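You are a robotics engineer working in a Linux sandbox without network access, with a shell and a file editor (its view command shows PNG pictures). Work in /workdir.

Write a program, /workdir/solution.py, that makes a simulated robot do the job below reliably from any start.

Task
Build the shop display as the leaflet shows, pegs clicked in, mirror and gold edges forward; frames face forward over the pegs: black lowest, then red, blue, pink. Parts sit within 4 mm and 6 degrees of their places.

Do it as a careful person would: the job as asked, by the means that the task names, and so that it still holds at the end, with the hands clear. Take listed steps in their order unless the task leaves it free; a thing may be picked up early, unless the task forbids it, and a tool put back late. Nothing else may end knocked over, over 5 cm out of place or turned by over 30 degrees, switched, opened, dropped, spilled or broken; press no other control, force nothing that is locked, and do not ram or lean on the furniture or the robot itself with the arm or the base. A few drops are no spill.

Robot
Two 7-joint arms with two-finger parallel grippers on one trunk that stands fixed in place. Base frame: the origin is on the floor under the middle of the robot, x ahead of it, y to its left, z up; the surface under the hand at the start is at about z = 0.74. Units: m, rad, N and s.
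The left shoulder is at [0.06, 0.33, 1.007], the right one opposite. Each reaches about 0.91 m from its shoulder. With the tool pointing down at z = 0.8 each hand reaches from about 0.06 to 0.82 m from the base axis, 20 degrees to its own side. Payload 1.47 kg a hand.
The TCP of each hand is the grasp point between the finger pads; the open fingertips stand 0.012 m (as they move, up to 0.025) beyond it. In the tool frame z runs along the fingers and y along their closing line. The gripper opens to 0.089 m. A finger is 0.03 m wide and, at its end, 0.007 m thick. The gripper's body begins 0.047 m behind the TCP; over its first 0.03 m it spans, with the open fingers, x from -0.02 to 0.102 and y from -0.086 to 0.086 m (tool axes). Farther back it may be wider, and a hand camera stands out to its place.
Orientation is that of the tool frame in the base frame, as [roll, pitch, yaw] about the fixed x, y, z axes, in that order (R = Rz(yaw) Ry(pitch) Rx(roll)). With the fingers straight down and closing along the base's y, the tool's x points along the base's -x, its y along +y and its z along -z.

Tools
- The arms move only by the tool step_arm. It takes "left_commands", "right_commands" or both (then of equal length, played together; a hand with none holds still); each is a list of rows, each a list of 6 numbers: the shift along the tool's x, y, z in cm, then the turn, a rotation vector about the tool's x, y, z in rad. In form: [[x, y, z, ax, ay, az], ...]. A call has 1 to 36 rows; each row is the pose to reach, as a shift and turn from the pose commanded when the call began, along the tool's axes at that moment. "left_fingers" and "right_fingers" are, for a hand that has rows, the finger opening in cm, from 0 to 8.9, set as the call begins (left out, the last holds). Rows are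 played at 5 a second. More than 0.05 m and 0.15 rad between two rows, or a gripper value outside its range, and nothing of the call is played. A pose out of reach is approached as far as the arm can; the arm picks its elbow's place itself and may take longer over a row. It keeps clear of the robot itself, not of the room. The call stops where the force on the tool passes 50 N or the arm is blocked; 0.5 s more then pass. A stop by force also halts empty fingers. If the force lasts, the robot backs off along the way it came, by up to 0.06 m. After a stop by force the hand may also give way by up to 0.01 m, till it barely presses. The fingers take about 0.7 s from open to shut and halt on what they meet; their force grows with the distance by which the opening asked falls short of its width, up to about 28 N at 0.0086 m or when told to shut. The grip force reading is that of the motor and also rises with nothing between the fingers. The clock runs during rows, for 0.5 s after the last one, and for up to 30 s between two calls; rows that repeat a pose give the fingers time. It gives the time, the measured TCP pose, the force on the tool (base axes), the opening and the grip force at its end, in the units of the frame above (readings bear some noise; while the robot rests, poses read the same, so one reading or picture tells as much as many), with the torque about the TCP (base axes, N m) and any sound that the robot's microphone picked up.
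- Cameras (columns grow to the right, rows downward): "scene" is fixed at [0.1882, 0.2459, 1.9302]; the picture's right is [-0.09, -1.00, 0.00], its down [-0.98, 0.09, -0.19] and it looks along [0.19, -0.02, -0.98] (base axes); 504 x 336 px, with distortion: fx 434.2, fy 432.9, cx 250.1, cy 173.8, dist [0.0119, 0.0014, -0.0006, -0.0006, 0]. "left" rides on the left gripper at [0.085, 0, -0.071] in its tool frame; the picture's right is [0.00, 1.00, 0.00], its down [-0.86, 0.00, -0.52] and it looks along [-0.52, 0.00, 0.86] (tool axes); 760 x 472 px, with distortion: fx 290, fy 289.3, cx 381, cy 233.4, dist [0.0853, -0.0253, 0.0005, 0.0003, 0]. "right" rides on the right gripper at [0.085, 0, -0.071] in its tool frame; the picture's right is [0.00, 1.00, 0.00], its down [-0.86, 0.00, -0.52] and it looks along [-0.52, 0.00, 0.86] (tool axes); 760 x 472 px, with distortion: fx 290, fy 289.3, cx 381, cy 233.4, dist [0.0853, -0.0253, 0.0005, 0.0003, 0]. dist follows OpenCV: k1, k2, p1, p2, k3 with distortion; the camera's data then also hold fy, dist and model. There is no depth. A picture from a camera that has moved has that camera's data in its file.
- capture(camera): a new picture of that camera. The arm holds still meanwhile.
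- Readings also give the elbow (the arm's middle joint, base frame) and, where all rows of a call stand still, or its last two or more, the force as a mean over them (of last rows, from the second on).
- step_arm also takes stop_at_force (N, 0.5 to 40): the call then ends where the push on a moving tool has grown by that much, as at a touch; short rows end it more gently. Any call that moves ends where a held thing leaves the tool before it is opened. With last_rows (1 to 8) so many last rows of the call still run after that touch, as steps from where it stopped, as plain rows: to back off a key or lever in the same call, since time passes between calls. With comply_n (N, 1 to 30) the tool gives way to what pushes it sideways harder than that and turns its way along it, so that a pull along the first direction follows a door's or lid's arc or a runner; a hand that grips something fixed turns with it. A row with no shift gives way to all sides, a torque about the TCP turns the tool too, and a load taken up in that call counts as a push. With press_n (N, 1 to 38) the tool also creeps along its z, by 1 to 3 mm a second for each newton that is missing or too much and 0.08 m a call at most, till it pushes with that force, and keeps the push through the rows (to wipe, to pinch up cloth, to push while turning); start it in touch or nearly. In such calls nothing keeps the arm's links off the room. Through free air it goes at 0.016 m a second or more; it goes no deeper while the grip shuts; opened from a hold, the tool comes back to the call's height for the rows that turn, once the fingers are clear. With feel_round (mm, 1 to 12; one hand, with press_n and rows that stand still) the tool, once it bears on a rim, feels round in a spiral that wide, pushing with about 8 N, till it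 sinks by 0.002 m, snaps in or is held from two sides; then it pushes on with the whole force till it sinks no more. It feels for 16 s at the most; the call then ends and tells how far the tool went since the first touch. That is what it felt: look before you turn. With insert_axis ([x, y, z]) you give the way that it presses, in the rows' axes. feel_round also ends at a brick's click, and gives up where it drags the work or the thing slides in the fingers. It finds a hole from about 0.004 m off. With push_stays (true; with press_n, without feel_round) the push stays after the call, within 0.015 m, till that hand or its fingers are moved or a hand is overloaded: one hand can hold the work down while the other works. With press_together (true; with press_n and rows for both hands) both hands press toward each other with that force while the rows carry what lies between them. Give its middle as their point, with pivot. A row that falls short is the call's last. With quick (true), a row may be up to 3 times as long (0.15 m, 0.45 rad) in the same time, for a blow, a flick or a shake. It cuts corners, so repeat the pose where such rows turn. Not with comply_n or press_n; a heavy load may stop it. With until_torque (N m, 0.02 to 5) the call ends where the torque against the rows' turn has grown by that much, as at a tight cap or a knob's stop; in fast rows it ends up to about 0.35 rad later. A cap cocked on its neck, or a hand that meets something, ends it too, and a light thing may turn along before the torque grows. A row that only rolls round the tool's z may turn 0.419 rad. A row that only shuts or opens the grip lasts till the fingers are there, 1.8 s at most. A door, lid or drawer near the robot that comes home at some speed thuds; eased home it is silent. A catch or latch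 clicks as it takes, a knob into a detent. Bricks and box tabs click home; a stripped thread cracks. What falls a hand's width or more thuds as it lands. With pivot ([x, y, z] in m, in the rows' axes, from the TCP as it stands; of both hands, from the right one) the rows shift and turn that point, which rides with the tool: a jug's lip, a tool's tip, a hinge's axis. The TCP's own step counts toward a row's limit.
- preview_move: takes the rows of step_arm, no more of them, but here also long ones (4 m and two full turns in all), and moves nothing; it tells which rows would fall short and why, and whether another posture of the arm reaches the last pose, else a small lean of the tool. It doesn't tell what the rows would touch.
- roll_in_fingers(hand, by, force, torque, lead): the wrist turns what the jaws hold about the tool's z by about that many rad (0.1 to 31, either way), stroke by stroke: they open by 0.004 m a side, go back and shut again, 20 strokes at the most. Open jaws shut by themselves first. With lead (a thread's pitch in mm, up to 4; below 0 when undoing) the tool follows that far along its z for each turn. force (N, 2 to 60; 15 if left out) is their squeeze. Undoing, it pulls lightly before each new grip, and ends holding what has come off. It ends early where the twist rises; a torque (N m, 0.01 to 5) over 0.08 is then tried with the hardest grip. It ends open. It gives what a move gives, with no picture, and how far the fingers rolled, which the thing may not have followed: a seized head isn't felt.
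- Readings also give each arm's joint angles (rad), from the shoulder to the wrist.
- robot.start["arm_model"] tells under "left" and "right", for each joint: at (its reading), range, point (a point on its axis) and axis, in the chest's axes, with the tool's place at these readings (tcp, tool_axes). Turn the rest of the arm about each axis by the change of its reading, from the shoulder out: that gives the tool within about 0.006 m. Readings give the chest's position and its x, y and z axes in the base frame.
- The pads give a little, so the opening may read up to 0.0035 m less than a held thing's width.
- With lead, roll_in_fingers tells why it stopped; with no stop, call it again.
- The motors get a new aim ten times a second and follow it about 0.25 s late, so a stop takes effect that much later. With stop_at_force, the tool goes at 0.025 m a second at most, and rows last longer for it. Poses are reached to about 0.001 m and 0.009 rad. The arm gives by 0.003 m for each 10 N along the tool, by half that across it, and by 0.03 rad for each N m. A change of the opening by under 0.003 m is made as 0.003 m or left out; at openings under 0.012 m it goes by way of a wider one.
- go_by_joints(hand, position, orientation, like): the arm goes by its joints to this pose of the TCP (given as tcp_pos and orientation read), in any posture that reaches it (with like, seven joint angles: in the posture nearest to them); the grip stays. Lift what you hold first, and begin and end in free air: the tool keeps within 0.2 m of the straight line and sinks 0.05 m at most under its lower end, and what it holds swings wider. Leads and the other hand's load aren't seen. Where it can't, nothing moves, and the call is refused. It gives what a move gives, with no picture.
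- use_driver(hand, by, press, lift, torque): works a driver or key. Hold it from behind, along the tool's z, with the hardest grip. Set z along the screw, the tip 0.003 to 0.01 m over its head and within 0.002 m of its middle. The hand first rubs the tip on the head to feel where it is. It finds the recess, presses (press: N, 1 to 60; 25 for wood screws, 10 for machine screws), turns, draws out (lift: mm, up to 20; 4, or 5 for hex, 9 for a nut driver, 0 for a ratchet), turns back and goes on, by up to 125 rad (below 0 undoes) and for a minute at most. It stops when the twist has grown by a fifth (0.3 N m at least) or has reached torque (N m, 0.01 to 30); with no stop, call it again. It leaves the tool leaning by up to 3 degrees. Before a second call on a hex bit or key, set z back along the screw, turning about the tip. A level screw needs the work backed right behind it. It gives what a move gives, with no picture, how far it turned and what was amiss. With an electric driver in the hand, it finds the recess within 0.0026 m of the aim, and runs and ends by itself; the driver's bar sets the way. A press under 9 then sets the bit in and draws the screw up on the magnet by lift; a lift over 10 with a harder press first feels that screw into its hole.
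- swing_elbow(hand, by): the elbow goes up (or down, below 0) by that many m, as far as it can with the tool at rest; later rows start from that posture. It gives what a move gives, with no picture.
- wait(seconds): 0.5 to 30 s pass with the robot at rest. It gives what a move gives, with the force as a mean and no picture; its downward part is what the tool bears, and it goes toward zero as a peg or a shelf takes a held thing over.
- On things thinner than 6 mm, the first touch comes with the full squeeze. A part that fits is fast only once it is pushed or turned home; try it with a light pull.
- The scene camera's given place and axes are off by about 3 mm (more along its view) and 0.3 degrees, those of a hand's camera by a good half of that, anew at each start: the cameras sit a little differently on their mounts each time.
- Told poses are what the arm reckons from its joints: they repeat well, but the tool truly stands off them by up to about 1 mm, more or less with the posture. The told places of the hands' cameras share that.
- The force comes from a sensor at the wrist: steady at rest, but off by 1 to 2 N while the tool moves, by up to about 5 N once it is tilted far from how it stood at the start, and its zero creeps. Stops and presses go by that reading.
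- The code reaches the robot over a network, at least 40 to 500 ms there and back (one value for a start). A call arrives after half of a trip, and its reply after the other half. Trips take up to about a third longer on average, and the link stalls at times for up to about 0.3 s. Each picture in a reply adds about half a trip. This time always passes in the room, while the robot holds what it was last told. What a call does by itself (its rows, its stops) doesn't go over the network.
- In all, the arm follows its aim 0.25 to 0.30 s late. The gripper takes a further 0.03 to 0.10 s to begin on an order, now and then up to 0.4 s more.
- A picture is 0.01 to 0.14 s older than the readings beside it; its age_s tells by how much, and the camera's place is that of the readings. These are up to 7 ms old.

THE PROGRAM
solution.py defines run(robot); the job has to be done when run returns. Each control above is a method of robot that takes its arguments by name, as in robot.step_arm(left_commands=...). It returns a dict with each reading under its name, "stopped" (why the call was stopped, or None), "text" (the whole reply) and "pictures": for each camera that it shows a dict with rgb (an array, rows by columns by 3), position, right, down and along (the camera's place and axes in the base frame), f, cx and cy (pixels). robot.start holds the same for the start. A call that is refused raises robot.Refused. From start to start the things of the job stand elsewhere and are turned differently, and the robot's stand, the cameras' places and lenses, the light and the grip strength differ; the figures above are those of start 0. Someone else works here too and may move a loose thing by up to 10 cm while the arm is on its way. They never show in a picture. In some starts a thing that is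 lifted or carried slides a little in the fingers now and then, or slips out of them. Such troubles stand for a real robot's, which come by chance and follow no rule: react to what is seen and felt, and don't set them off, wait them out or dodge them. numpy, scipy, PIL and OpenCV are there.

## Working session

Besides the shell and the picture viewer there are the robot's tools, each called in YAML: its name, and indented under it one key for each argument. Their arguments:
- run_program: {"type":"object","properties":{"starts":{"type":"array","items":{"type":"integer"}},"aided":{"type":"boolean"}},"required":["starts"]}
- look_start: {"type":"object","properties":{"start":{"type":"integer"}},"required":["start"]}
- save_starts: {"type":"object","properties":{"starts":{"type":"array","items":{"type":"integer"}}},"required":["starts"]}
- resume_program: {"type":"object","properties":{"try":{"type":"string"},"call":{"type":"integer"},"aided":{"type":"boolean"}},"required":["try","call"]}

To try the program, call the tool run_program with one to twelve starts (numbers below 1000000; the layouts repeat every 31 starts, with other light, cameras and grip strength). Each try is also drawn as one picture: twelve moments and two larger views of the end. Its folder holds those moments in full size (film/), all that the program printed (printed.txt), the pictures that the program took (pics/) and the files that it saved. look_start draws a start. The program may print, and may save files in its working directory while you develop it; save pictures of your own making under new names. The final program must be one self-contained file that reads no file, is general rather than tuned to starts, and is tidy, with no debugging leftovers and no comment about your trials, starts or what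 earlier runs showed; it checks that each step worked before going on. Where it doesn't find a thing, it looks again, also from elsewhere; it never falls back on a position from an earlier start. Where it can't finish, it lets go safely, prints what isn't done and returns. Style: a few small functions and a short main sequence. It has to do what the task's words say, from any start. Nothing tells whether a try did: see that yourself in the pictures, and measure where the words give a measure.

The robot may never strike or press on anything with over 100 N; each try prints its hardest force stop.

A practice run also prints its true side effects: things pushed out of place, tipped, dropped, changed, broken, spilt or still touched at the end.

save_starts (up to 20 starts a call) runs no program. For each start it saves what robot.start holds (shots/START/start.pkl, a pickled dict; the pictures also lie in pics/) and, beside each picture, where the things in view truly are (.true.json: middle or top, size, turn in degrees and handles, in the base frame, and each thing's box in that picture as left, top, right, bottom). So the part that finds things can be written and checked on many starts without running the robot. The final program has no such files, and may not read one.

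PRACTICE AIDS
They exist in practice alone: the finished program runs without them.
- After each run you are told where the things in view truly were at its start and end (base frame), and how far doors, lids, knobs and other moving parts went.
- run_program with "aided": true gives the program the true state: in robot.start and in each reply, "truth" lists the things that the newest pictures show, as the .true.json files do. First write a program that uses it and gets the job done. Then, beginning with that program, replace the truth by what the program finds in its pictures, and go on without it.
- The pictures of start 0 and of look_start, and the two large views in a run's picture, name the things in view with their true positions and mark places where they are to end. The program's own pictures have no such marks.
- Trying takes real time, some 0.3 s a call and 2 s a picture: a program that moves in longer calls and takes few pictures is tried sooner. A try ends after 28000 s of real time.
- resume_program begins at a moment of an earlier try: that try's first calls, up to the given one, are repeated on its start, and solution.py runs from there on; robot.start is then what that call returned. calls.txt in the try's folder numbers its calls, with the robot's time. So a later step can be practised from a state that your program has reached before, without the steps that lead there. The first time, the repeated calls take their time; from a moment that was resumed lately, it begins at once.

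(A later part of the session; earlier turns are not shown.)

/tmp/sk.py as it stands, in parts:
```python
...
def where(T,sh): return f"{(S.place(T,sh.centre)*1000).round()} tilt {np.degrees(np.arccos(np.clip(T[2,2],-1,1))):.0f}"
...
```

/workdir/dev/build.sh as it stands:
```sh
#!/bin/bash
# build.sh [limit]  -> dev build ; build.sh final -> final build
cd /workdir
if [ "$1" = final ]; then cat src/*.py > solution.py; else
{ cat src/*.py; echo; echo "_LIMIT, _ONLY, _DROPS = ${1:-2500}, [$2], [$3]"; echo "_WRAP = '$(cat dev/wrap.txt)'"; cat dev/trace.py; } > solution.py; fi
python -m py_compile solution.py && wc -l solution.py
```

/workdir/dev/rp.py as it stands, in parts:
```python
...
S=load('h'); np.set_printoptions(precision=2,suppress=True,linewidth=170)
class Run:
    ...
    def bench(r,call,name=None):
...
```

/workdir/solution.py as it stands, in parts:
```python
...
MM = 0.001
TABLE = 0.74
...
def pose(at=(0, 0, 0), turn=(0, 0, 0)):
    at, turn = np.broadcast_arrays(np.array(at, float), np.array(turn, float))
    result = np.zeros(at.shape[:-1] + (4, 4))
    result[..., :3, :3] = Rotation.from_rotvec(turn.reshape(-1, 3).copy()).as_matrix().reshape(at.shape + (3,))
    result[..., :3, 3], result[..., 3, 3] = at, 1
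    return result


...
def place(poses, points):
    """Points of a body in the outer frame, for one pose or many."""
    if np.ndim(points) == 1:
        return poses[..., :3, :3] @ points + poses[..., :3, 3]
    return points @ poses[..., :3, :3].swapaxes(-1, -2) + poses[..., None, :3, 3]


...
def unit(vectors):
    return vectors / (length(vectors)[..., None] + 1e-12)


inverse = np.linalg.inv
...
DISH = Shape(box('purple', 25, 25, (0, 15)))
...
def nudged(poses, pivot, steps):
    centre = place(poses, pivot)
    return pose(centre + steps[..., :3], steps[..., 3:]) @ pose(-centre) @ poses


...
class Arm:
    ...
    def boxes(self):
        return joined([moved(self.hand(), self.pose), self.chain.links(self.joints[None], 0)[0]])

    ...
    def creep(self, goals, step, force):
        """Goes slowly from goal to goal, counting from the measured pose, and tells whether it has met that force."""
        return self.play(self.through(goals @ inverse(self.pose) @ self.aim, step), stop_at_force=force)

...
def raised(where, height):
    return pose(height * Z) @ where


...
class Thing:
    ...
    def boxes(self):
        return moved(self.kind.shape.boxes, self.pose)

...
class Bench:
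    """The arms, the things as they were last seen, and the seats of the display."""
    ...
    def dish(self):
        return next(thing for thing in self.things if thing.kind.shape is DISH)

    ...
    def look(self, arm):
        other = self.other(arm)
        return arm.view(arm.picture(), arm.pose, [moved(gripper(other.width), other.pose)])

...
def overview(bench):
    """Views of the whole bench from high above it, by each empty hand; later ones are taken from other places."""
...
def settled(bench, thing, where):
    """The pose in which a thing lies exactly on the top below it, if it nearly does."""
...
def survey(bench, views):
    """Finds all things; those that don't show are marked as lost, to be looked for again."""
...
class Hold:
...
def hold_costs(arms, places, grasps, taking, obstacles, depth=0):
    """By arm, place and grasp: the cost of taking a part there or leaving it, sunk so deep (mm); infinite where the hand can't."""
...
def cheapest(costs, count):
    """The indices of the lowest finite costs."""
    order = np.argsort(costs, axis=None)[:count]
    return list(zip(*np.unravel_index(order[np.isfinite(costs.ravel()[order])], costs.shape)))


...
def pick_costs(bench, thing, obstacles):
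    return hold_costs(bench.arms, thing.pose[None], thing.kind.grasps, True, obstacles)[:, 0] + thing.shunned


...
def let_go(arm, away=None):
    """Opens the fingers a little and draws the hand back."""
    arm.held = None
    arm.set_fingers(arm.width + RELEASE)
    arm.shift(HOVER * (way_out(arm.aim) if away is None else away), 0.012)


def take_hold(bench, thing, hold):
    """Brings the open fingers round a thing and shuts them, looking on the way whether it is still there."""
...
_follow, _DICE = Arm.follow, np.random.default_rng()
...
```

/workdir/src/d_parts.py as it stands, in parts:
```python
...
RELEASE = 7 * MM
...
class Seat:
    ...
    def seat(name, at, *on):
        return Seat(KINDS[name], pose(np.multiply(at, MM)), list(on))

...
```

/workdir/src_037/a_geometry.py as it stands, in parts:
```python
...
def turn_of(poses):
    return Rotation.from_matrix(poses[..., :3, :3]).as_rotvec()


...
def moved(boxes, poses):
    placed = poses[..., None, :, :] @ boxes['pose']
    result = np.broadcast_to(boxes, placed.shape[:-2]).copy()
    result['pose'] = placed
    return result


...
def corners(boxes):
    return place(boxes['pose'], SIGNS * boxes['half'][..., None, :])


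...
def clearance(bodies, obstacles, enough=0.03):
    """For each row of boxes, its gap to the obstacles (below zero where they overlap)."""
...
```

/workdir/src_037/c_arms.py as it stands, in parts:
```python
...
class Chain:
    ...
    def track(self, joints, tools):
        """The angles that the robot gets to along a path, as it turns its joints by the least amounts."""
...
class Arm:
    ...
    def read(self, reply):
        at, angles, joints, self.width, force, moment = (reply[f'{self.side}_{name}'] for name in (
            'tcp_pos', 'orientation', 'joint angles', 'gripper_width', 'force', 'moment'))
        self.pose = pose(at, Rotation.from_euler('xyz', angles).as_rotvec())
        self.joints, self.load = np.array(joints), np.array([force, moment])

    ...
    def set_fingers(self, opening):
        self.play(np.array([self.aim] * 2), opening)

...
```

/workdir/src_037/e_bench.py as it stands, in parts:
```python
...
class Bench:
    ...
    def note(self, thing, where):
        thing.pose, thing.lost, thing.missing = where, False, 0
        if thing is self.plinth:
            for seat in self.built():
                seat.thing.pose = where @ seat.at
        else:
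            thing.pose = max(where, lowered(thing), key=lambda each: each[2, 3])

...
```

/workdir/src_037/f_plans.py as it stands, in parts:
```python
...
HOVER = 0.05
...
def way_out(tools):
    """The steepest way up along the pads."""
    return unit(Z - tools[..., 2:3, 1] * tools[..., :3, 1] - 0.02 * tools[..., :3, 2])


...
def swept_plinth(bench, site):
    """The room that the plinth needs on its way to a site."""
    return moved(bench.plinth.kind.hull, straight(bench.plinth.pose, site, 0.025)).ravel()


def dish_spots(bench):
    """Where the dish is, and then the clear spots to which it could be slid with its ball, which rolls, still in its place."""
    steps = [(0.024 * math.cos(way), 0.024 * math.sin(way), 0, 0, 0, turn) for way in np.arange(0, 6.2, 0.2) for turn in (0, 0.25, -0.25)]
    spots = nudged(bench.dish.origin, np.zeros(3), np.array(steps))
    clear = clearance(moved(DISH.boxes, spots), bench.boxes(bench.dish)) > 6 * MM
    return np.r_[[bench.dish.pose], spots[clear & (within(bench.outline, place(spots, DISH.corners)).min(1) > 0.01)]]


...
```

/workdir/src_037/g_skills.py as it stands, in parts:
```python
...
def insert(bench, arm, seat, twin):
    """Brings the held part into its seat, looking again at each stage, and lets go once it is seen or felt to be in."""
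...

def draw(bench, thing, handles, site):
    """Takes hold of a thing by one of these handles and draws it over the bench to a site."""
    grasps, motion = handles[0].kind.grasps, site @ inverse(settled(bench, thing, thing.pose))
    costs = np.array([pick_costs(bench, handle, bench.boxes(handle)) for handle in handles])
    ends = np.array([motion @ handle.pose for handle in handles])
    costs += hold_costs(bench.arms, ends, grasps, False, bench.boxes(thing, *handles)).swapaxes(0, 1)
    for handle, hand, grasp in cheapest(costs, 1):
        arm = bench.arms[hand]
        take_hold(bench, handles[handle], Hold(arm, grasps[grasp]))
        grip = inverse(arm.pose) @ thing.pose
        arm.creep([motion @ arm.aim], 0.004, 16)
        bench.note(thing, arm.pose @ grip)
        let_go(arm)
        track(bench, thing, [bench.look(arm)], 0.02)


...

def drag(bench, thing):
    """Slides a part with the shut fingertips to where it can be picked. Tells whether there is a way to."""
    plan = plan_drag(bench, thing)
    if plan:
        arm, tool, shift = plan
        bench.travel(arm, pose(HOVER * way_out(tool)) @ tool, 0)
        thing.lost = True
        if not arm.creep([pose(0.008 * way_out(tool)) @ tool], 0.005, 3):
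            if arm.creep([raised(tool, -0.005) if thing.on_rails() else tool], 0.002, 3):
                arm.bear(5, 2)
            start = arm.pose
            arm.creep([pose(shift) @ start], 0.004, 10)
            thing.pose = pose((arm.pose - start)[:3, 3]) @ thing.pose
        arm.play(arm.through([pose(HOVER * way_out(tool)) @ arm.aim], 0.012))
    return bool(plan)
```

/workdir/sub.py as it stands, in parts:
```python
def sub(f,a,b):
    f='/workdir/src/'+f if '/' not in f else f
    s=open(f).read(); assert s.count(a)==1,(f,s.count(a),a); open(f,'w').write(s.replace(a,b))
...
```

View /workdir/view/a.png

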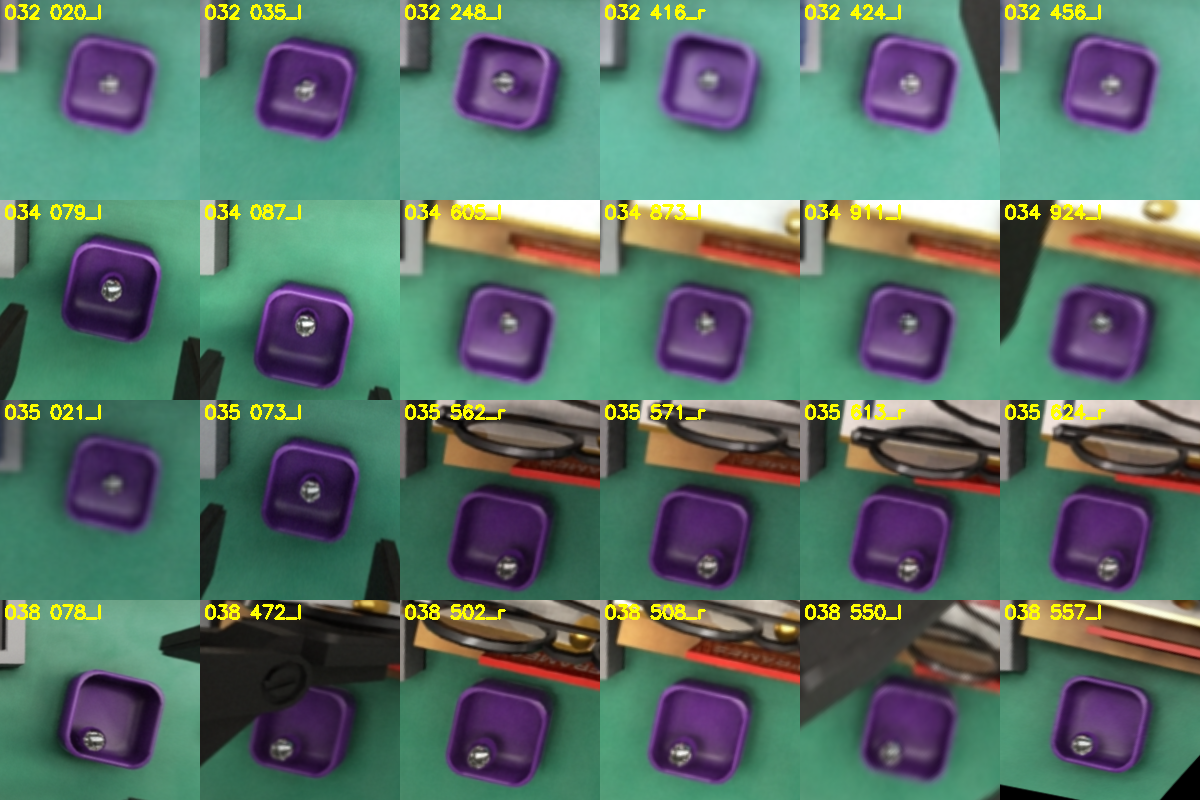

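```bash
cd /workdir && dev/build.sh 900 >/dev/null && cat >> solution.py <<'E'

def _run(robot):
    cv2.setNumThreads(1)
    B = Bench(robot); survey(B, overview(B)); dish = B.dish
    variant = ('back', 'back', 'gentle', 'roll only', 'far and home')[_DICE.integers(5)]; print('VARIANT', variant)
    def tip(spot, angle):
        t = nudged(spot, np.zeros(3), np.r_[0, 0, 0, angle * np.cross(ahead, Z)])
        return raised(t, TABLE - place(t, DISH.corners)[:, 2].min())
    ahead = unit(np.array([-1, 0.1, 0])); here = settled(B, dish, dish.pose); spot = pose(0.024 * ahead) @ here
    costs = pick_costs(B, dish, B.boxes(dish)) + hold_costs(B.arms, spot[None], dish.kind.grasps, False, B.boxes(dish))[:, 0]
    (hand, g), = cheapest(costs, 1); arm = B.arms[hand]
    take_hold(B, dish, Hold(arm, dish.kind.grasps[g])); base = inverse(here) @ arm.aim
    def go(p, step=0.004): arm.creep([p @ base], step, 16)
    if variant == 'back': go(tip(spot, 0.06)); go(raised(spot, -0.5 * MM), 0.0015)
    if variant == 'gentle': go(tip(spot, 0.004), 0.001); go(raised(spot, -0.5 * MM), 0.0015)
    if variant == 'roll only': go(tip(here, 0.06), 0.002); robot.wait(seconds=1); go(raised(here, -0.5 * MM), 0.0015)
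    if variant == 'far and home':
        go(tip(pose(0.016 * ahead) @ spot, -0.06)); robot.wait(seconds=1); go(tip(spot, 0.06)); robot.wait(seconds=1); go(raised(spot, -0.5 * MM), 0.0015)
    let_go(arm); B.look(arm)
E
python -m py_compile solution.py
```

```text
(no output)
```

run_program:
  starts: [16,47,78,109,140,171,202,512,543,574]
  aided: true

```text
start 16: the program ran to its end; ended at 71 s after 29 calls; force stops 0; side effects: none; picture: runs/041_start16/film.png
truly, at the start (base frame, m): display plinth middle [0.724, 0.166, 0.75], turned -92.0 degrees; stepped side panel middle [0.664, 0.353, 0.819], turned -1.0 degrees; stepped side panel middle [0.664, 0.305, 0.819], turned -1.0 degrees; display shelf middle [0.603, 0.489, 0.754], turned -64.0 degrees; display frame middle [0.63, -0.118, 0.763], turned 0.0 degrees; display shelf middle [0.673, 0.524, 0.754], turned -64.0 degrees; display frame middle [0.518, -0.18, 0.763], turned -97.0 degrees; display shelf middle [0.743, 0.558, 0.754], turned -64.0 degrees; display frame middle [0.816, -0.203, 0.763], turned -62.0 degrees; display shelf middle [0.813, 0.593, 0.754], turned -64.0 degrees; display frame middle [0.674, -0.217, 0.763], turned -91.0 degrees; mirror panel middle [0.699, 0.013, 0.8], turned 0.0 degrees; header sign middle [0.699, -0.023, 0.766], turned 0.0 degrees; name plate middle [0.699, -0.059, 0.763], turned 0.0 degrees; nose peg middle [0.56, -0.211, 0.746], turned 1.0 degrees; nose peg middle [0.451, -0.164, 0.746], turned -37.0 degrees
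truly, at the end (base frame, m): display plinth middle [0.724, 0.166, 0.75], turned -92.0 degrees; stepped side panel middle [0.664, 0.353, 0.819], turned -1.0 degrees; stepped side panel middle [0.664, 0.305, 0.819], turned -1.0 degrees; display shelf middle [0.603, 0.489, 0.754], turned -64.0 degrees; display frame middle [0.63, -0.118, 0.763], turned 0.0 degrees; display shelf middle [0.673, 0.524, 0.754], turned -64.0 degrees; display frame middle [0.518, -0.18, 0.763], turned -97.0 degrees; display shelf middle [0.743, 0.558, 0.754], turned -64.0 degrees; display frame middle [0.816, -0.203, 0.763], turned -62.0 degrees; display shelf middle [0.813, 0.593, 0.754], turned -64.0 degrees; display frame middle [0.674, -0.217, 0.763], turned -91.0 degrees; mirror panel middle [0.699, 0.013, 0.8], turned 0.0 degrees; header sign middle [0.699, -0.023, 0.766], turned 0.0 degrees; name plate middle [0.699, -0.059, 0.763], turned 0.0 degrees; nose peg middle [0.56, -0.211, 0.746], turned 1.0 degrees; nose peg middle [0.451, -0.164, 0.746], turned -37.0 degrees
VARIANT back
clock 70 calls 29 cpu 8

start 47: the program ran to its end; ended at 74 s after 31 calls; force stops 0; side effects: ball was pushed out of place; picture: runs/041_start47/film.png
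truly, at the start (base frame, m): display plinth middle [0.724, 0.166, 0.75], turned -92.0 degrees; stepped side panel middle [0.664, 0.353, 0.819], turned -1.0 degrees; stepped side panel middle [0.664, 0.305, 0.819], turned -1.0 degrees; display shelf middle [0.603, 0.489, 0.754], turned -64.0 degrees; display frame middle [0.63, -0.118, 0.763], turned 0.0 degrees; display shelf middle [0.673, 0.524, 0.754], turned -64.0 degrees; display frame middle [0.518, -0.18, 0.763], turned -97.0 degrees; display shelf middle [0.743, 0.558, 0.754], turned -64.0 degrees; display frame middle [0.816, -0.203, 0.763], turned -62.0 degrees; display shelf middle [0.813, 0.593, 0.754], turned -64.0 degrees; display frame middle [0.674, -0.217, 0.763], turned -91.0 degrees; mirror panel middle [0.699, 0.013, 0.8], turned 0.0 degrees; header sign middle [0.699, -0.023, 0.766], turned 0.0 degrees; name plate middle [0.699, -0.059, 0.763], turned 0.0 degrees; nose peg middle [0.56, -0.211, 0.746], turned 1.0 degrees; nose peg middle [0.451, -0.164, 0.746], turned -37.0 degrees
truly, at the end (base frame, m): display plinth middle [0.724, 0.166, 0.75], turned -92.0 degrees; stepped side panel middle [0.664, 0.353, 0.819], turned -1.0 degrees; stepped side panel middle [0.664, 0.305, 0.819], turned -1.0 degrees; display shelf middle [0.603, 0.489, 0.754], turned -64.0 degrees; display frame middle [0.63, -0.118, 0.763], turned 0.0 degrees; display shelf middle [0.673, 0.524, 0.754], turned -64.0 degrees; display frame middle [0.518, -0.18, 0.763], turned -97.0 degrees; display shelf middle [0.743, 0.558, 0.754], turned -64.0 degrees; display frame middle [0.816, -0.203, 0.763], turned -62.0 degrees; display shelf middle [0.813, 0.593, 0.754], turned -64.0 degrees; display frame middle [0.674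, -0.217, 0.763], turned -91.0 degrees; mirror panel middle [0.699, 0.013, 0.8], turned 0.0 degrees; header sign middle [0.699, -0.023, 0.766], turned 0.0 degrees; name plate middle [0.699, -0.059, 0.763], turned 0.0 degrees; nose peg middle [0.56, -0.211, 0.746], turned 1.0 degrees; nose peg middle [0.451, -0.164, 0.746], turned -37.0 degrees
VARIANT far and home
clock 74 calls 31 cpu 8

start 78: the program ran to its end; ended at 62 s after 28 calls; force stops 0; side effects: ball was pushed out of place; picture: runs/041_start78/film.png
truly, at the start (base frame, m): display plinth middle [0.724, 0.166, 0.75], turned -92.0 degrees; stepped side panel middle [0.664, 0.353, 0.819], turned -1.0 degrees; stepped side panel middle [0.664, 0.305, 0.819], turned -1.0 degrees; display shelf middle [0.603, 0.489, 0.754], turned -64.0 degrees; display frame middle [0.63, -0.118, 0.763], turned 0.0 degrees; display shelf middle [0.673, 0.524, 0.754], turned -64.0 degrees; display frame middle [0.518, -0.18, 0.763], turned -97.0 degrees; display shelf middle [0.743, 0.558, 0.754], turned -64.0 degrees; display frame middle [0.816, -0.203, 0.763], turned -62.0 degrees; display shelf middle [0.813, 0.593, 0.754], turned -64.0 degrees; display frame middle [0.674, -0.217, 0.763], turned -91.0 degrees; mirror panel middle [0.699, 0.013, 0.8], turned 0.0 degrees; header sign middle [0.699, -0.023, 0.766], turned 0.0 degrees; name plate middle [0.699, -0.059, 0.763], turned 0.0 degrees; nose peg middle [0.56, -0.211, 0.746], turned 1.0 degrees; nose peg middle [0.451, -0.164, 0.746], turned -37.0 degrees
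truly, at the end (base frame, m): display plinth middle [0.724, 0.166, 0.75], turned -92.0 degrees; stepped side panel middle [0.664, 0.353, 0.819], turned -1.0 degrees; stepped side panel middle [0.664, 0.305, 0.819], turned -1.0 degrees; display shelf middle [0.603, 0.489, 0.754], turned -64.0 degrees; display frame middle [0.63, -0.118, 0.763], turned 0.0 degrees; display shelf middle [0.673, 0.524, 0.754], turned -64.0 degrees; display frame middle [0.518, -0.18, 0.763], turned -97.0 degrees; display shelf middle [0.743, 0.558, 0.754], turned -64.0 degrees; display frame middle [0.816, -0.203, 0.763], turned -62.0 degrees; display shelf middle [0.813, 0.593, 0.754], turned -64.0 degrees; display frame middle [0.674, -0.217, 0.763], turned -91.0 degrees; mirror panel middle [0.699, 0.013, 0.8], turned 0.0 degrees; header sign middle [0.699, -0.023, 0.766], turned 0.0 degrees; name plate middle [0.699, -0.059, 0.763], turned 0.0 degrees; nose peg middle [0.56, -0.211, 0.746], turned 1.0 degrees; nose peg middle [0.451, -0.164, 0.746], turned -37.0 degrees
VARIANT back
clock 62 calls 28 cpu 8

start 109: the program ran to its end; ended at 60 s after 28 calls; force stops 0; side effects: ball was pushed out of place; picture: runs/041_start109/film.png
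truly, at the start (base frame, m): display plinth middle [0.724, 0.166, 0.75], turned -92.0 degrees; stepped side panel middle [0.664, 0.353, 0.819], turned -1.0 degrees; stepped side panel middle [0.664, 0.305, 0.819], turned -1.0 degrees; display shelf middle [0.603, 0.489, 0.754], turned -64.0 degrees; display frame middle [0.63, -0.118, 0.763], turned 0.0 degrees; display shelf middle [0.673, 0.524, 0.754], turned -64.0 degrees; display frame middle [0.518, -0.18, 0.763], turned -97.0 degrees; display shelf middle [0.743, 0.558, 0.754], turned -64.0 degrees; display frame middle [0.816, -0.203, 0.763], turned -62.0 degrees; display shelf middle [0.813, 0.593, 0.754], turned -64.0 degrees; display frame middle [0.674, -0.217, 0.763], turned -91.0 degrees; mirror panel middle [0.699, 0.013, 0.8], turned 0.0 degrees; header sign middle [0.699, -0.023, 0.766], turned 0.0 degrees; name plate middle [0.699, -0.059, 0.763], turned 0.0 degrees; nose peg middle [0.56, -0.211, 0.746], turned 1.0 degrees; nose peg middle [0.451, -0.164, 0.746], turned -37.0 degrees
truly, at the end (base frame, m): display plinth middle [0.724, 0.166, 0.75], turned -92.0 degrees; stepped side panel middle [0.664, 0.353, 0.819], turned -1.0 degrees; stepped side panel middle [0.664, 0.305, 0.819], turned -1.0 degrees; display shelf middle [0.603, 0.489, 0.754], turned -64.0 degrees; display frame middle [0.63, -0.118, 0.763], turned 0.0 degrees; display shelf middle [0.673, 0.524, 0.754], turned -64.0 degrees; display frame middle [0.518, -0.18, 0.763], turned -97.0 degrees; display shelf middle [0.743, 0.558, 0.754], turned -64.0 degrees; display frame middle [0.816, -0.203, 0.763], turned -62.0 degrees; display shelf middle [0.813, 0.593, 0.754], turned -64.0 degrees; display frame middle [0.674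, -0.217, 0.763], turned -91.0 degrees; mirror panel middle [0.699, 0.013, 0.8], turned 0.0 degrees; header sign middle [0.699, -0.023, 0.766], turned 0.0 degrees; name plate middle [0.699, -0.059, 0.763], turned 0.0 degrees; nose peg middle [0.56, -0.211, 0.746], turned 1.0 degrees; nose peg middle [0.451, -0.164, 0.746], turned -37.0 degrees
VARIANT back
clock 60 calls 28 cpu 8

start 140: the program ran to its end; ended at 66 s after 29 calls; force stops 0; side effects: ball was pushed out of place; picture: runs/041_start140/film.png
truly, at the start (base frame, m): display plinth middle [0.724, 0.166, 0.75], turned -92.0 degrees; stepped side panel middle [0.664, 0.353, 0.819], turned -1.0 degrees; stepped side panel middle [0.664, 0.305, 0.819], turned -1.0 degrees; display shelf middle [0.603, 0.489, 0.754], turned -64.0 degrees; display frame middle [0.63, -0.118, 0.763], turned 0.0 degrees; display shelf middle [0.673, 0.524, 0.754], turned -64.0 degrees; display frame middle [0.518, -0.18, 0.763], turned -97.0 degrees; display shelf middle [0.743, 0.558, 0.754], turned -64.0 degrees; display frame middle [0.816, -0.203, 0.763], turned -62.0 degrees; display shelf middle [0.813, 0.593, 0.754], turned -64.0 degrees; display frame middle [0.674, -0.217, 0.763], turned -91.0 degrees; mirror panel middle [0.699, 0.013, 0.8], turned 0.0 degrees; header sign middle [0.699, -0.023, 0.766], turned 0.0 degrees; name plate middle [0.699, -0.059, 0.763], turned 0.0 degrees; nose peg middle [0.56, -0.211, 0.746], turned 1.0 degrees; nose peg middle [0.451, -0.164, 0.746], turned -37.0 degrees
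truly, at the end (base frame, m): display plinth middle [0.724, 0.166, 0.75], turned -92.0 degrees; stepped side panel middle [0.664, 0.353, 0.819], turned -1.0 degrees; stepped side panel middle [0.664, 0.305, 0.819], turned -1.0 degrees; display shelf middle [0.603, 0.489, 0.754], turned -64.0 degrees; display frame middle [0.63, -0.118, 0.763], turned 0.0 degrees; display shelf middle [0.673, 0.524, 0.754], turned -64.0 degrees; display frame middle [0.518, -0.18, 0.763], turned -97.0 degrees; display shelf middle [0.743, 0.558, 0.754], turned -64.0 degrees; display frame middle [0.816, -0.203, 0.763], turned -62.0 degrees; display shelf middle [0.813, 0.593, 0.754], turned -64.0 degrees; display frame middle [0.674, -0.217, 0.763], turned -91.0 degrees; mirror panel middle [0.699, 0.013, 0.8], turned 0.0 degrees; header sign middle [0.699, -0.023, 0.766], turned 0.0 degrees; name plate middle [0.699, -0.059, 0.763], turned 0.0 degrees; nose peg middle [0.56, -0.211, 0.746], turned 1.0 degrees; nose peg middle [0.451, -0.164, 0.746], turned -37.0 degrees
VARIANT back
clock 66 calls 29 cpu 8

start 171: the program ran to its end; ended at 72 s after 28 calls; force stops 0; side effects: none; picture: runs/041_start171/film.png
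truly, at the start (base frame, m): display plinth middle [0.724, 0.166, 0.75], turned -92.0 degrees; stepped side panel middle [0.664, 0.353, 0.819], turned -1.0 degrees; stepped side panel middle [0.664, 0.305, 0.819], turned -1.0 degrees; display shelf middle [0.603, 0.489, 0.754], turned -64.0 degrees; display frame middle [0.63, -0.118, 0.763], turned 0.0 degrees; display shelf middle [0.673, 0.524, 0.754], turned -64.0 degrees; display frame middle [0.518, -0.18, 0.763], turned -97.0 degrees; display shelf middle [0.743, 0.558, 0.754], turned -64.0 degrees; display frame middle [0.816, -0.203, 0.763], turned -62.0 degrees; display shelf middle [0.813, 0.593, 0.754], turned -64.0 degrees; display frame middle [0.674, -0.217, 0.763], turned -91.0 degrees; mirror panel middle [0.699, 0.013, 0.8], turned 0.0 degrees; header sign middle [0.699, -0.023, 0.766], turned 0.0 degrees; name plate middle [0.699, -0.059, 0.763], turned 0.0 degrees; nose peg middle [0.56, -0.211, 0.746], turned 1.0 degrees; nose peg middle [0.451, -0.164, 0.746], turned -37.0 degrees
truly, at the end (base frame, m): display plinth middle [0.724, 0.166, 0.75], turned -92.0 degrees; stepped side panel middle [0.664, 0.353, 0.819], turned -1.0 degrees; stepped side panel middle [0.664, 0.305, 0.819], turned -1.0 degrees; display shelf middle [0.603, 0.489, 0.754], turned -64.0 degrees; display frame middle [0.63, -0.118, 0.763], turned 0.0 degrees; display shelf middle [0.673, 0.524, 0.754], turned -64.0 degrees; display frame middle [0.518, -0.18, 0.763], turned -97.0 degrees; display shelf middle [0.743, 0.558, 0.754], turned -64.0 degrees; display frame middle [0.816, -0.203, 0.763], turned -62.0 degrees; display shelf middle [0.813, 0.593, 0.754], turned -64.0 degrees; display frame middle [0.674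, -0.217, 0.763], turned -91.0 degrees; mirror panel middle [0.699, 0.013, 0.8], turned 0.0 degrees; header sign middle [0.699, -0.023, 0.766], turned 0.0 degrees; name plate middle [0.699, -0.059, 0.763], turned 0.0 degrees; nose peg middle [0.451, -0.164, 0.746], turned -37.0 degrees; nose peg middle [0.504, 0.158, 0.746], turned 138.0 degrees
VARIANT back
clock 72 calls 28 cpu 8

start 202: the program ran to its end; ended at 63 s after 28 calls; force stops 0; side effects: none; picture: runs/041_start202/film.png
truly, at the start (base frame, m): display plinth middle [0.724, 0.166, 0.75], turned -92.0 degrees; stepped side panel middle [0.664, 0.353, 0.819], turned -1.0 degrees; stepped side panel middle [0.664, 0.305, 0.819], turned -1.0 degrees; display shelf middle [0.603, 0.489, 0.754], turned -64.0 degrees; display frame middle [0.63, -0.118, 0.763], turned 0.0 degrees; display shelf middle [0.673, 0.524, 0.754], turned -64.0 degrees; display frame middle [0.518, -0.18, 0.763], turned -97.0 degrees; display shelf middle [0.743, 0.558, 0.754], turned -64.0 degrees; display frame middle [0.816, -0.203, 0.763], turned -62.0 degrees; display shelf middle [0.813, 0.593, 0.754], turned -64.0 degrees; display frame middle [0.674, -0.217, 0.763], turned -91.0 degrees; mirror panel middle [0.699, 0.013, 0.8], turned 0.0 degrees; header sign middle [0.699, -0.023, 0.766], turned 0.0 degrees; name plate middle [0.699, -0.059, 0.763], turned 0.0 degrees; nose peg middle [0.56, -0.211, 0.746], turned 1.0 degrees; nose peg middle [0.451, -0.164, 0.746], turned -37.0 degrees
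truly, at the end (base frame, m): display plinth middle [0.724, 0.166, 0.75], turned -92.0 degrees; stepped side panel middle [0.664, 0.353, 0.819], turned -1.0 degrees; stepped side panel middle [0.664, 0.305, 0.819], turned -1.0 degrees; display shelf middle [0.603, 0.489, 0.754], turned -64.0 degrees; display frame middle [0.63, -0.118, 0.763], turned 0.0 degrees; display shelf middle [0.673, 0.524, 0.754], turned -64.0 degrees; display frame middle [0.518, -0.18, 0.763], turned -97.0 degrees; display shelf middle [0.743, 0.558, 0.754], turned -64.0 degrees; display frame middle [0.816, -0.203, 0.763], turned -62.0 degrees; display shelf middle [0.813, 0.593, 0.754], turned -64.0 degrees; display frame middle [0.674, -0.217, 0.763], turned -91.0 degrees; mirror panel middle [0.699, 0.013, 0.8], turned 0.0 degrees; header sign middle [0.699, -0.023, 0.766], turned 0.0 degrees; name plate middle [0.699, -0.059, 0.763], turned 0.0 degrees; nose peg middle [0.56, -0.211, 0.746], turned 1.0 degrees; nose peg middle [0.451, -0.164, 0.746], turned -37.0 degrees
VARIANT back
clock 62 calls 28 cpu 8

start 512: the program ran to its end; ended at 67 s after 28 calls; force stops 0; side effects: ball was pushed out of place; picture: runs/041_start512/film.png
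truly, at the start (base frame, m): display plinth middle [0.724, 0.166, 0.75], turned -92.0 degrees; stepped side panel middle [0.664, 0.353, 0.819], turned -1.0 degrees; stepped side panel middle [0.664, 0.305, 0.819], turned -1.0 degrees; display shelf middle [0.603, 0.489, 0.754], turned -64.0 degrees; display frame middle [0.63, -0.118, 0.763], turned 0.0 degrees; display shelf middle [0.673, 0.524, 0.754], turned -64.0 degrees; display frame middle [0.518, -0.18, 0.763], turned -97.0 degrees; display shelf middle [0.743, 0.558, 0.754], turned -64.0 degrees; display frame middle [0.816, -0.203, 0.763], turned -62.0 degrees; display shelf middle [0.813, 0.593, 0.754], turned -64.0 degrees; display frame middle [0.674, -0.217, 0.763], turned -91.0 degrees; mirror panel middle [0.699, 0.013, 0.8], turned 0.0 degrees; header sign middle [0.699, -0.023, 0.766], turned 0.0 degrees; name plate middle [0.699, -0.059, 0.763], turned 0.0 degrees; nose peg middle [0.56, -0.211, 0.746], turned 1.0 degrees; nose peg middle [0.451, -0.164, 0.746], turned -37.0 degrees
truly, at the end (base frame, m): display plinth middle [0.724, 0.166, 0.75], turned -92.0 degrees; stepped side panel middle [0.664, 0.353, 0.819], turned -1.0 degrees; stepped side panel middle [0.664, 0.305, 0.819], turned -1.0 degrees; display shelf middle [0.603, 0.489, 0.754], turned -64.0 degrees; display frame middle [0.63, -0.118, 0.763], turned 0.0 degrees; display shelf middle [0.673, 0.524, 0.754], turned -64.0 degrees; display frame middle [0.518, -0.18, 0.763], turned -97.0 degrees; display shelf middle [0.743, 0.558, 0.754], turned -64.0 degrees; display frame middle [0.816, -0.203, 0.763], turned -62.0 degrees; display shelf middle [0.813, 0.593, 0.754], turned -64.0 degrees; display frame middle [0.674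, -0.217, 0.763], turned -91.0 degrees; mirror panel middle [0.699, 0.013, 0.8], turned 0.0 degrees; header sign middle [0.699, -0.023, 0.766], turned 0.0 degrees; name plate middle [0.699, -0.059, 0.763], turned 0.0 degrees; nose peg middle [0.56, -0.211, 0.746], turned 1.0 degrees; nose peg middle [0.451, -0.164, 0.746], turned -37.0 degrees
VARIANT back
clock 66 calls 28 cpu 8

start 543: the program ran to its end; ended at 74 s after 31 calls; force stops 0; side effects: ball was pushed out of place; picture: runs/041_start543/film.png
truly, at the start (base frame, m): display plinth middle [0.724, 0.166, 0.75], turned -92.0 degrees; stepped side panel middle [0.664, 0.353, 0.819], turned -1.0 degrees; stepped side panel middle [0.664, 0.305, 0.819], turned -1.0 degrees; display shelf middle [0.603, 0.489, 0.754], turned -64.0 degrees; display frame middle [0.63, -0.118, 0.763], turned 0.0 degrees; display shelf middle [0.673, 0.524, 0.754], turned -64.0 degrees; display frame middle [0.518, -0.18, 0.763], turned -97.0 degrees; display shelf middle [0.743, 0.558, 0.754], turned -64.0 degrees; display frame middle [0.816, -0.203, 0.763], turned -62.0 degrees; display shelf middle [0.813, 0.593, 0.754], turned -64.0 degrees; display frame middle [0.674, -0.217, 0.763], turned -91.0 degrees; mirror panel middle [0.699, 0.013, 0.8], turned 0.0 degrees; header sign middle [0.699, -0.023, 0.766], turned 0.0 degrees; name plate middle [0.699, -0.059, 0.763], turned 0.0 degrees; nose peg middle [0.56, -0.211, 0.746], turned 1.0 degrees; nose peg middle [0.451, -0.164, 0.746], turned -37.0 degrees
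truly, at the end (base frame, m): display plinth middle [0.724, 0.166, 0.75], turned -92.0 degrees; stepped side panel middle [0.664, 0.353, 0.819], turned -1.0 degrees; stepped side panel middle [0.664, 0.305, 0.819], turned -1.0 degrees; display shelf middle [0.603, 0.489, 0.754], turned -64.0 degrees; display frame middle [0.63, -0.118, 0.763], turned 0.0 degrees; display shelf middle [0.673, 0.524, 0.754], turned -64.0 degrees; display frame middle [0.518, -0.18, 0.763], turned -97.0 degrees; display shelf middle [0.743, 0.558, 0.754], turned -64.0 degrees; display frame middle [0.816, -0.203, 0.763], turned -62.0 degrees; display shelf middle [0.813, 0.593, 0.754], turned -64.0 degrees; display frame middle [0.674, -0.217, 0.763], turned -91.0 degrees; mirror panel middle [0.699, 0.013, 0.8], turned 0.0 degrees; header sign middle [0.699, -0.023, 0.766], turned 0.0 degrees; name plate middle [0.699, -0.059, 0.763], turned 0.0 degrees; nose peg middle [0.56, -0.211, 0.746], turned 1.0 degrees; nose peg middle [0.451, -0.164, 0.746], turned -37.0 degrees
VARIANT far and home
clock 73 calls 31 cpu 8

start 574: the program ran to its end; ended at 76 s after 28 calls; force stops 0; side effects: ball was pushed out of place; picture: runs/041_start574/film.png
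truly, at the start (base frame, m): display plinth middle [0.724, 0.166, 0.75], turned -92.0 degrees; stepped side panel middle [0.664, 0.353, 0.819], turned -1.0 degrees; stepped side panel middle [0.664, 0.305, 0.819], turned -1.0 degrees; display shelf middle [0.603, 0.489, 0.754], turned -64.0 degrees; display frame middle [0.63, -0.118, 0.763], turned 0.0 degrees; display shelf middle [0.673, 0.524, 0.754], turned -64.0 degrees; display frame middle [0.518, -0.18, 0.763], turned -97.0 degrees; display shelf middle [0.743, 0.558, 0.754], turned -64.0 degrees; display frame middle [0.816, -0.203, 0.763], turned -62.0 degrees; display shelf middle [0.813, 0.593, 0.754], turned -64.0 degrees; display frame middle [0.674, -0.217, 0.763], turned -91.0 degrees; mirror panel middle [0.699, 0.013, 0.8], turned 0.0 degrees; header sign middle [0.699, -0.023, 0.766], turned 0.0 degrees; name plate middle [0.699, -0.059, 0.763], turned 0.0 degrees; nose peg middle [0.56, -0.211, 0.746], turned 1.0 degrees; nose peg middle [0.451, -0.164, 0.746], turned -37.0 degrees
truly, at the end (base frame, m): display plinth middle [0.724, 0.166, 0.75], turned -92.0 degrees; stepped side panel middle [0.664, 0.353, 0.819], turned -1.0 degrees; stepped side panel middle [0.664, 0.305, 0.819], turned -1.0 degrees; display shelf middle [0.603, 0.489, 0.754], turned -64.0 degrees; display frame middle [0.63, -0.118, 0.763], turned 0.0 degrees; display shelf middle [0.673, 0.524, 0.754], turned -64.0 degrees; display shelf middle [0.743, 0.558, 0.754], turned -64.0 degrees; display frame middle [0.816, -0.203, 0.763], turned -62.0 degrees; display shelf middle [0.813, 0.593, 0.754], turned -64.0 degrees; display frame middle [0.674, -0.217, 0.763], turned -91.0 degrees; mirror panel middle [0.699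, 0.013, 0.8], turned 0.0 degrees; header sign middle [0.699, -0.023, 0.766], turned 0.0 degrees; name plate middle [0.699, -0.059, 0.763], turned 0.0 degrees; nose peg middle [0.451, -0.164, 0.746], turned -37.0 degrees; nose peg middle [0.504, 0.158, 0.746], turned 138.0 degrees; steel test ball middle [0.529, 0.251, 0.752], turned 134.0 degrees
VARIANT back
clock 75 calls 28 cpu 8
```

```bash
cd /workdir && grep -n "def fingers" -A32 src/a_geometry.py; cat dev/gap2.py
```

```text
213:def fingers(opening, pieces=((14.8, 7.5, 17.5, 0), (14.8, 8.5, 38, 17.5))):
214-    """Pairs of boxes, each so wide, so thick from the pad outward, and from so far to so far behind the tip."""
215-    tip, pad = tip_of(opening) / MM, opening / 2 / MM
216-    return joined(box('black', wide, sorted((side * pad, side * (pad + thick))), (tip - far, tip - near))
217-                  for wide, thick, far, near in pieces for side in (-1, 1))
218-
219-
220-def gripper(opening):
221-    """Fingers, knuckles, body and camera in the tool frame."""
222-    knuckles = (7.5, 55 - 0.11 * opening / MM, 107, 62)
223-    return joined([fingers(opening, ((14.8, 7.5, 38, 0), (10, 15, 38, 12), (15, 23, 54, 38), (15, 33, 72, 54), knuckles)),
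224-                   box('white', (-22, 28), 52, (-85, -47)), box('white', (-55, 38), 50, (-160, -85)),
225-                   box('black', (28, 105), 17, (-110, -58))])
from rp import *
r=Run('035_185'); B=r.bench(313,'bring'); t=B.loose(S.KINDS['peg'])[0]
mirror=B.loose(S.KINDS['mirror'])[0]; rest=t.kind.resting[0]; c0=S.place(rest,S.PEG.centre)
def at(x,y,yaw): return S.pose((x,y,0),np.radians(yaw)*S.Z)@S.pose(-c0*(1,1,0))@rest
G=t.kind.grasps; print(len(G))
def cover(g):
    # how deep the peg's middle lies inside the pad outline (mm)
    p=S.place(S.inverse(g['tool']),g['at']); return min(0.0148-abs(p[0]),S.tip_of(g['width'])-p[2])*1000
for x,y in ((0.5,0.118),(0.5,0.13),(0.5,0.137),(0.5,0.141),(0.5,0.145),(0.56,0.118),(0.56,0.13),(0.56,0.137),(0.56,0.141),(0.6,0.13)):
    out=''
    for yaw in range(0,180,20):
        t.pose=at(x,y,yaw)
        if S.clearance(t.boxes()[None],B.boxes(t))[0]<0: out+='     ---     '; continue
        c=S.pick_costs(B,t,B.boxes(t,mirror)).min(0); g=G[c.argmin()]
        out+=f' {np.isfinite(c).sum():2d}:'+(f"{np.degrees(np.arccos(-(t.pose@g['entry'])[2,2])):2.0f}d {cover(g):4.1f} " if np.isfinite(c.min()) else ' '*9)
    print(f'{x:.2f} {y:.3f}',out,flush=True)
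```

```bash
cd /workdir && diff -rq src src_037; cat > /tmp/e1.py <<'E'
from sub import sub
g='src/g_skills.py'
s=open(g).read()
a=s.index("def draw(bench, thing, handles, site):"); b=s.index("def drag(bench, thing):")
s=s[:a]+'''def slide_dish(bench, spot):
    """Pushes the dish to a spot between the loosened fingers, so slowly that its ball doesn't roll."""
    dish, grasps, shift = bench.dish, bench.dish.kind.grasps, (spot - bench.dish.pose)[:3, 3] * (1, 1, 0)
    costs = hold_costs(bench.arms, np.array([dish.pose, spot]), grasps, True, bench.boxes(dish)).max(1) + dish.shunned
    from_behind = np.abs((dish.pose @ grasps['tool'])[:, :3, 1] @ unit(shift)) > 0.7
    for hand, grasp in cheapest(np.where(from_behind, costs, math.inf), 1):
        arm = bench.arms[hand]
        take_hold(bench, dish, Hold(arm, grasps[grasp]))
        arm.held = None
        arm.set_fingers(arm.width + RELEASE)
        arm.creep([pose(shift + RELEASE / 2 * unit(shift)) @ arm.aim, pose(shift) @ arm.aim], 0.0006, 8)
        arm.shift(HOVER * way_out(arm.aim), 0.012)
        bench.note(dish, spot)
        track(bench, dish, [bench.look(arm)], 0.02)


def draw_display(bench):
    """Draws the display to its site by a side panel or, while the dish is in the way, slides that aside."""
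    spots, plinth, panels = dish_spots(bench), bench.plinth, [seat.thing for seat in bench.seats[1:3]]
    gaps = clearance(moved(DISH.boxes, spots), swept_plinth(bench, bench.site))
    if gaps[0] < 4 * MM:
        return slide_dish(bench, spots[gaps.argmax()])
    grasps, motion = panels[0].kind.grasps, bench.site @ inverse(settled(bench, plinth, plinth.pose))
    costs = np.array([pick_costs(bench, panel, bench.boxes(panel)) for panel in panels])
    ends = np.array([motion @ panel.pose for panel in panels])
    costs += hold_costs(bench.arms, ends, grasps, False, bench.boxes(plinth, *panels)).swapaxes(0, 1)
    for panel, hand, grasp in cheapest(costs, 1):
        arm = bench.arms[hand]
        take_hold(bench, panels[panel], Hold(arm, grasps[grasp]))
        grip = inverse(arm.pose) @ plinth.pose
        arm.creep([motion @ arm.aim], 0.004, 16)
        bench.note(plinth, arm.pose @ grip)
        let_go(arm)
        track(bench, plinth, [bench.look(arm)], 0.02)


'''+s[b:]
open(g,'w').write(s)
sub('src/f_plans.py','''    """Where the dish is, and then the clear spots to which it could be slid with its ball, which rolls, still in its place."""
    steps = [(0.024 * math.cos(way), 0.024 * math.sin(way), 0, 0, 0, turn) for way in np.arange(0, 6.2, 0.2) for turn in (0, 0.25, -0.25)]
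    spots = nudged(bench.dish.origin, np.zeros(3), np.array(steps))
''','''    """Where the dish is, and then the clear spots to which it could be pushed by one of its sides and still be in its place."""
    ways = np.add.outer(np.arange(4) * math.pi / 2, (0, 0.2, -0.2)).ravel()
    spots = bench.dish.origin @ pose(0.033 * np.c_[np.cos(ways), np.sin(ways), 0 * ways])
''')
E
PYTHONPATH=/workdir python /tmp/e1.py; cat dev/gap.py; cat dev/rp.py | head -40; sed -n 205,212p src/a_geometry.py; grep -n "MIRROR_RACK =" -A4 src/a_geometry.py
```

```text
from rp import *
r=Run('035_185'); B=r.bench(313,'bring'); t=B.loose(S.KINDS['peg'])[0]
print([(x.kind.name,(x.centre()*1000).round()) for x in B.things if x.kind.name in('mirror','mirror rack','plinth','header','name plate')])
mirror=B.loose(S.KINDS['mirror'])[0]; rest=t.kind.resting[0]; c0=S.place(rest,S.PEG.centre)
def at(x,y,yaw): return S.pose((x,y,0),np.radians(yaw)*S.Z)@S.pose(-c0*(1,1,0))@rest
G=t.kind.grasps
for x,y in ((0.44,0.14),(0.47,0.125),(0.5,0.122),(0.5,0.13),(0.5,0.141),(0.5,0.145),(0.56,0.13),(0.56,0.141),(0.6,0.13)):
    out=''
    for yaw in range(0,180,20):
        t.pose=at(x,y,yaw)
        if S.clearance(t.boxes()[None],B.boxes(t))[0]<0: out+='  --- '; continue
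        a=np.isfinite(S.pick_costs(B,t,B.boxes(t))).any(); b=np.isfinite(S.pick_costs(B,t,B.boxes(t,mirror))).any(0).sum()
        from_above=G[(t.pose@G['entry'])[:,2,2]<0.1]; V=S.varied(S.RANDOM.choice(from_above,4000),S.PEG)
        c=np.isfinite(S.hold_costs(B.arms,t.pose[None],V,True,B.boxes(t,mirror))).any((0,1)).sum()
        out+=f' {"D" if a else " "}{b:2d}/{c:<2d}'
    print(x,y,out,len(V),flush=True)
# replay helpers for traced runs
import sys; sys.path.insert(0,'/workdir'); sys.path.insert(0,'/workdir/dev')
from dv import *; from geo import loadpic; from mont import mont; import pickle,re,time
S=load('h'); np.set_printoptions(precision=2,suppress=True,linewidth=170)
class Run:
    def __init__(r,name):
        r.dir='/workdir/runs/'+(name if 'start' in name else name.replace('_','_start')); r.ev=[]; f=open(r.dir+'/events.pkl','rb')
        while True:
            try: r.ev.append(pickle.load(f))
            except Exception: break
        mine=[f'{int(m[1]):03d}_{m[2]}' for m in (re.match(r'\s*\d+ #(\d+)\s+picture (\w+)',l) for l in open(r.dir+'/log.txt')) if m]
        files=sorted((p[:-4] for p in glob.glob(r.dir+'/pics/*.png') if not p.split('/')[-1].startswith('000')),key=lambda p:int(p.split('/')[-1].split('_')[0]))
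        r.files=dict(zip(mine,files)); r.cache={}; r.g={}; r.tint=True; r.first=next((e['call'] for e in r.ev if e['kind']=='find'),20)
    def view(r,v):
        key=(v[0],v[1].tobytes())
        if key not in r.cache: r.cache[key]=S.View(loadpic(r.files[v[0]]),v[1],v[2],r.gains(v))
        return r.cache[key]
    def gains(r,v):
        if np.ndim(v[3]): return v[3]
        if not r.tint: return v[3]*np.ones(3)
        side=v[0].split('_')[1]
        if side not in r.g: r.g[side]=S.colour_gains([loadpic(f) for k,f in r.files.items() if side in k and int(k.split('_')[0])<=r.first])
        return r.g[side]
    def at(r,call,kind=None): return [e for e in r.ev if e['call']==call and e['kind']!='state' and kind in (None,e['kind'])]
    def args(r,e): return shape(e['boxes']),[r.view(v) for v in e['views']],e['others'],*[S.Play(**a) if isinstance(a,dict) else a for a in e['args']]
    def pic(r,call): return [f for k,f in r.files.items() if int(k.split('_')[0])==call][0]+'.png'
    def bench(r,call,name=None):
        e=[e for e in r.ev if e['kind']=='state' and e['call']<=call and name in (None,e['name'])][-1]; s=int(r.dir.split('start')[1])%31
        class R: start=pickle.load(open(f'/workdir/shots/{s}/start.pkl','rb'))
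        B=S.Bench(R); B.outline=e['outline']; kinds={**S.KINDS,**{k.name:k for g in S.STOCK for k,_ in g}}
        for n,p,l,f,k in e['things']:
            B.things.append(S.Thing(kinds[n],p,l,f))
            if k is not None: B.seats[k].thing=B.things[-1]
        for a,(aim,q,w,m,g) in zip(B.arms,e['arms']): a.aim=a.pose=aim; a.joints=q; a.width=w; a.mount=m; a.gains=g*np.ones(3)
        return B
_shapes={}
def shape(boxes):
    for sh in [k.shape for k in S.KINDS.values()]:
        if sh.boxes.shape==boxes.shape and (sh.boxes['paint']==boxes['paint']).all() and np.abs(sh.boxes['pose']-boxes['pose']).max()<0.002: return sh
    if boxes.tobytes() not in _shapes: _shapes[boxes.tobytes()]=S.Shape(boxes)
LEAFLET = Shape(moved(box('white', 212, (0, 4), (0, 300)), pose(turn=-0.496 * X)))


def tip_of(opening):
    """How far the fingertips stand beyond the TCP."""
    return -0.0305 + math.sqrt(0.055 ** 2 - (opening / 2 - 0.009) ** 2)


201:MIRROR_RACK = Shape(box('grey', (-200, 100), (-87, 13), (0, 17)),
202-                    *(box('groove', long, span, (16.9, 17)) for long, span in ((92, 3.5), (77, (-43.5, -28.5)), (52, (-75.5, -68.5)))))
203-DISH = Shape(box('purple', 25, 25, (0, 15)))
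204-CARTON = Shape(box('card', 80, 55, (0, 90)))
205-LEAFLET = Shape(moved(box('white', 212, (0, 4), (0, 300)), pose(turn=-0.496 * X)))
```

```bash
cd /workdir && cat dev/dv.py | head -20; OMP_NUM_THREADS=1 python dev/gap2.py 2>&1 | tail -12; OMP_NUM_THREADS=1 python - <<'E'
import sys; sys.path.insert(0,'/workdir/dev')
from rp import *
r=Run('035_185'); B=r.bench(313,'bring')
for x in B.things:
    if x.kind.name in('mirror','mirror rack','plinth','panel rack','dish'): c=S.corners(x.boxes()).reshape(-1,3)*1000; print(x.kind.name,(x.pose[:3,3]*1000).round(),np.degrees(S.turn_of(x.pose)).round(),c.min(0).round(),c.max(0).round())
print(S.place(S.inverse(B.plinth.pose),np.array([[.497,.138,.746],[.5,.141,.746],[.5,.13,.746]]))*1000)
E
```

```text
910
0.50 0.118      ---          ---          ---          ---       3:26d -1.5   3:26d -1.5      ---          ---          ---     
0.50 0.130   8:25d  2.9   8:25d  2.9   5:26d  1.1  10:14d  2.7   5:14d  2.7   5:26d  1.1   7:45d  3.5   7:14d  2.7   8:45d  3.5 
0.50 0.137   4:26d -0.6   3:26d -0.6   5:26d -0.6   5:14d  0.7   4:26d -0.6   2:26d -0.6   2:26d -0.6   2:26d -0.6   3:14d  0.7 
0.50 0.141   0:           0:           1:14d  0.7   1:14d  0.7   0:           0:           0:           0:           0:         
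0.50 0.145      ---          ---       0:           0:           0:           0:           0:              ---          ---     
0.56 0.118      ---          ---          ---          ---       1:26d -1.5   2:26d -1.5      ---          ---          ---     
0.56 0.130   4:45d  3.5   3:45d  3.5   1:26d  1.1   2:26d  1.1   1:26d  1.1   2:26d  1.1   2:45d  3.5   1:26d  1.1   2:45d  3.5 
0.56 0.137   0:           0:           0:           0:           0:           0:           0:           0:           0:         
0.56 0.141   0:           0:           0:           0:           0:           0:           0:           0:           0:         
0.60 0.130   3:45d  3.5   3:45d  3.5   1:26d  1.1   2:26d  1.1   2:26d  1.1   1:26d  1.1   2:26d  1.1   1:26d  1.1   2:45d  3.5 
plinth [500. 253. 739.] [  0.  -0. -92.] [369. 151. 739.] [631. 355. 759.]
mirror rack [545.  97. 740.] [ 0. -0. -0.] [345.  10. 740.] [645. 110. 757.]
mirror [545.  97. 744.] [ 0. -0. -0.] [455.  95. 744.] [635.  99. 856.]
panel rack [507. 434. 740.] [ -0.   0. -93.] [385. 391. 740.] [629. 477. 757.]
dish [335. 468. 740.] [ -0.  -0. -87.] [309. 441. 740.] [362. 494. 755.]
[[115.47   0.63   6.65]
 [112.38   3.53   6.65]
 [123.38   3.88   6.65]]cat: dev/dv.py: No such file or directory
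```

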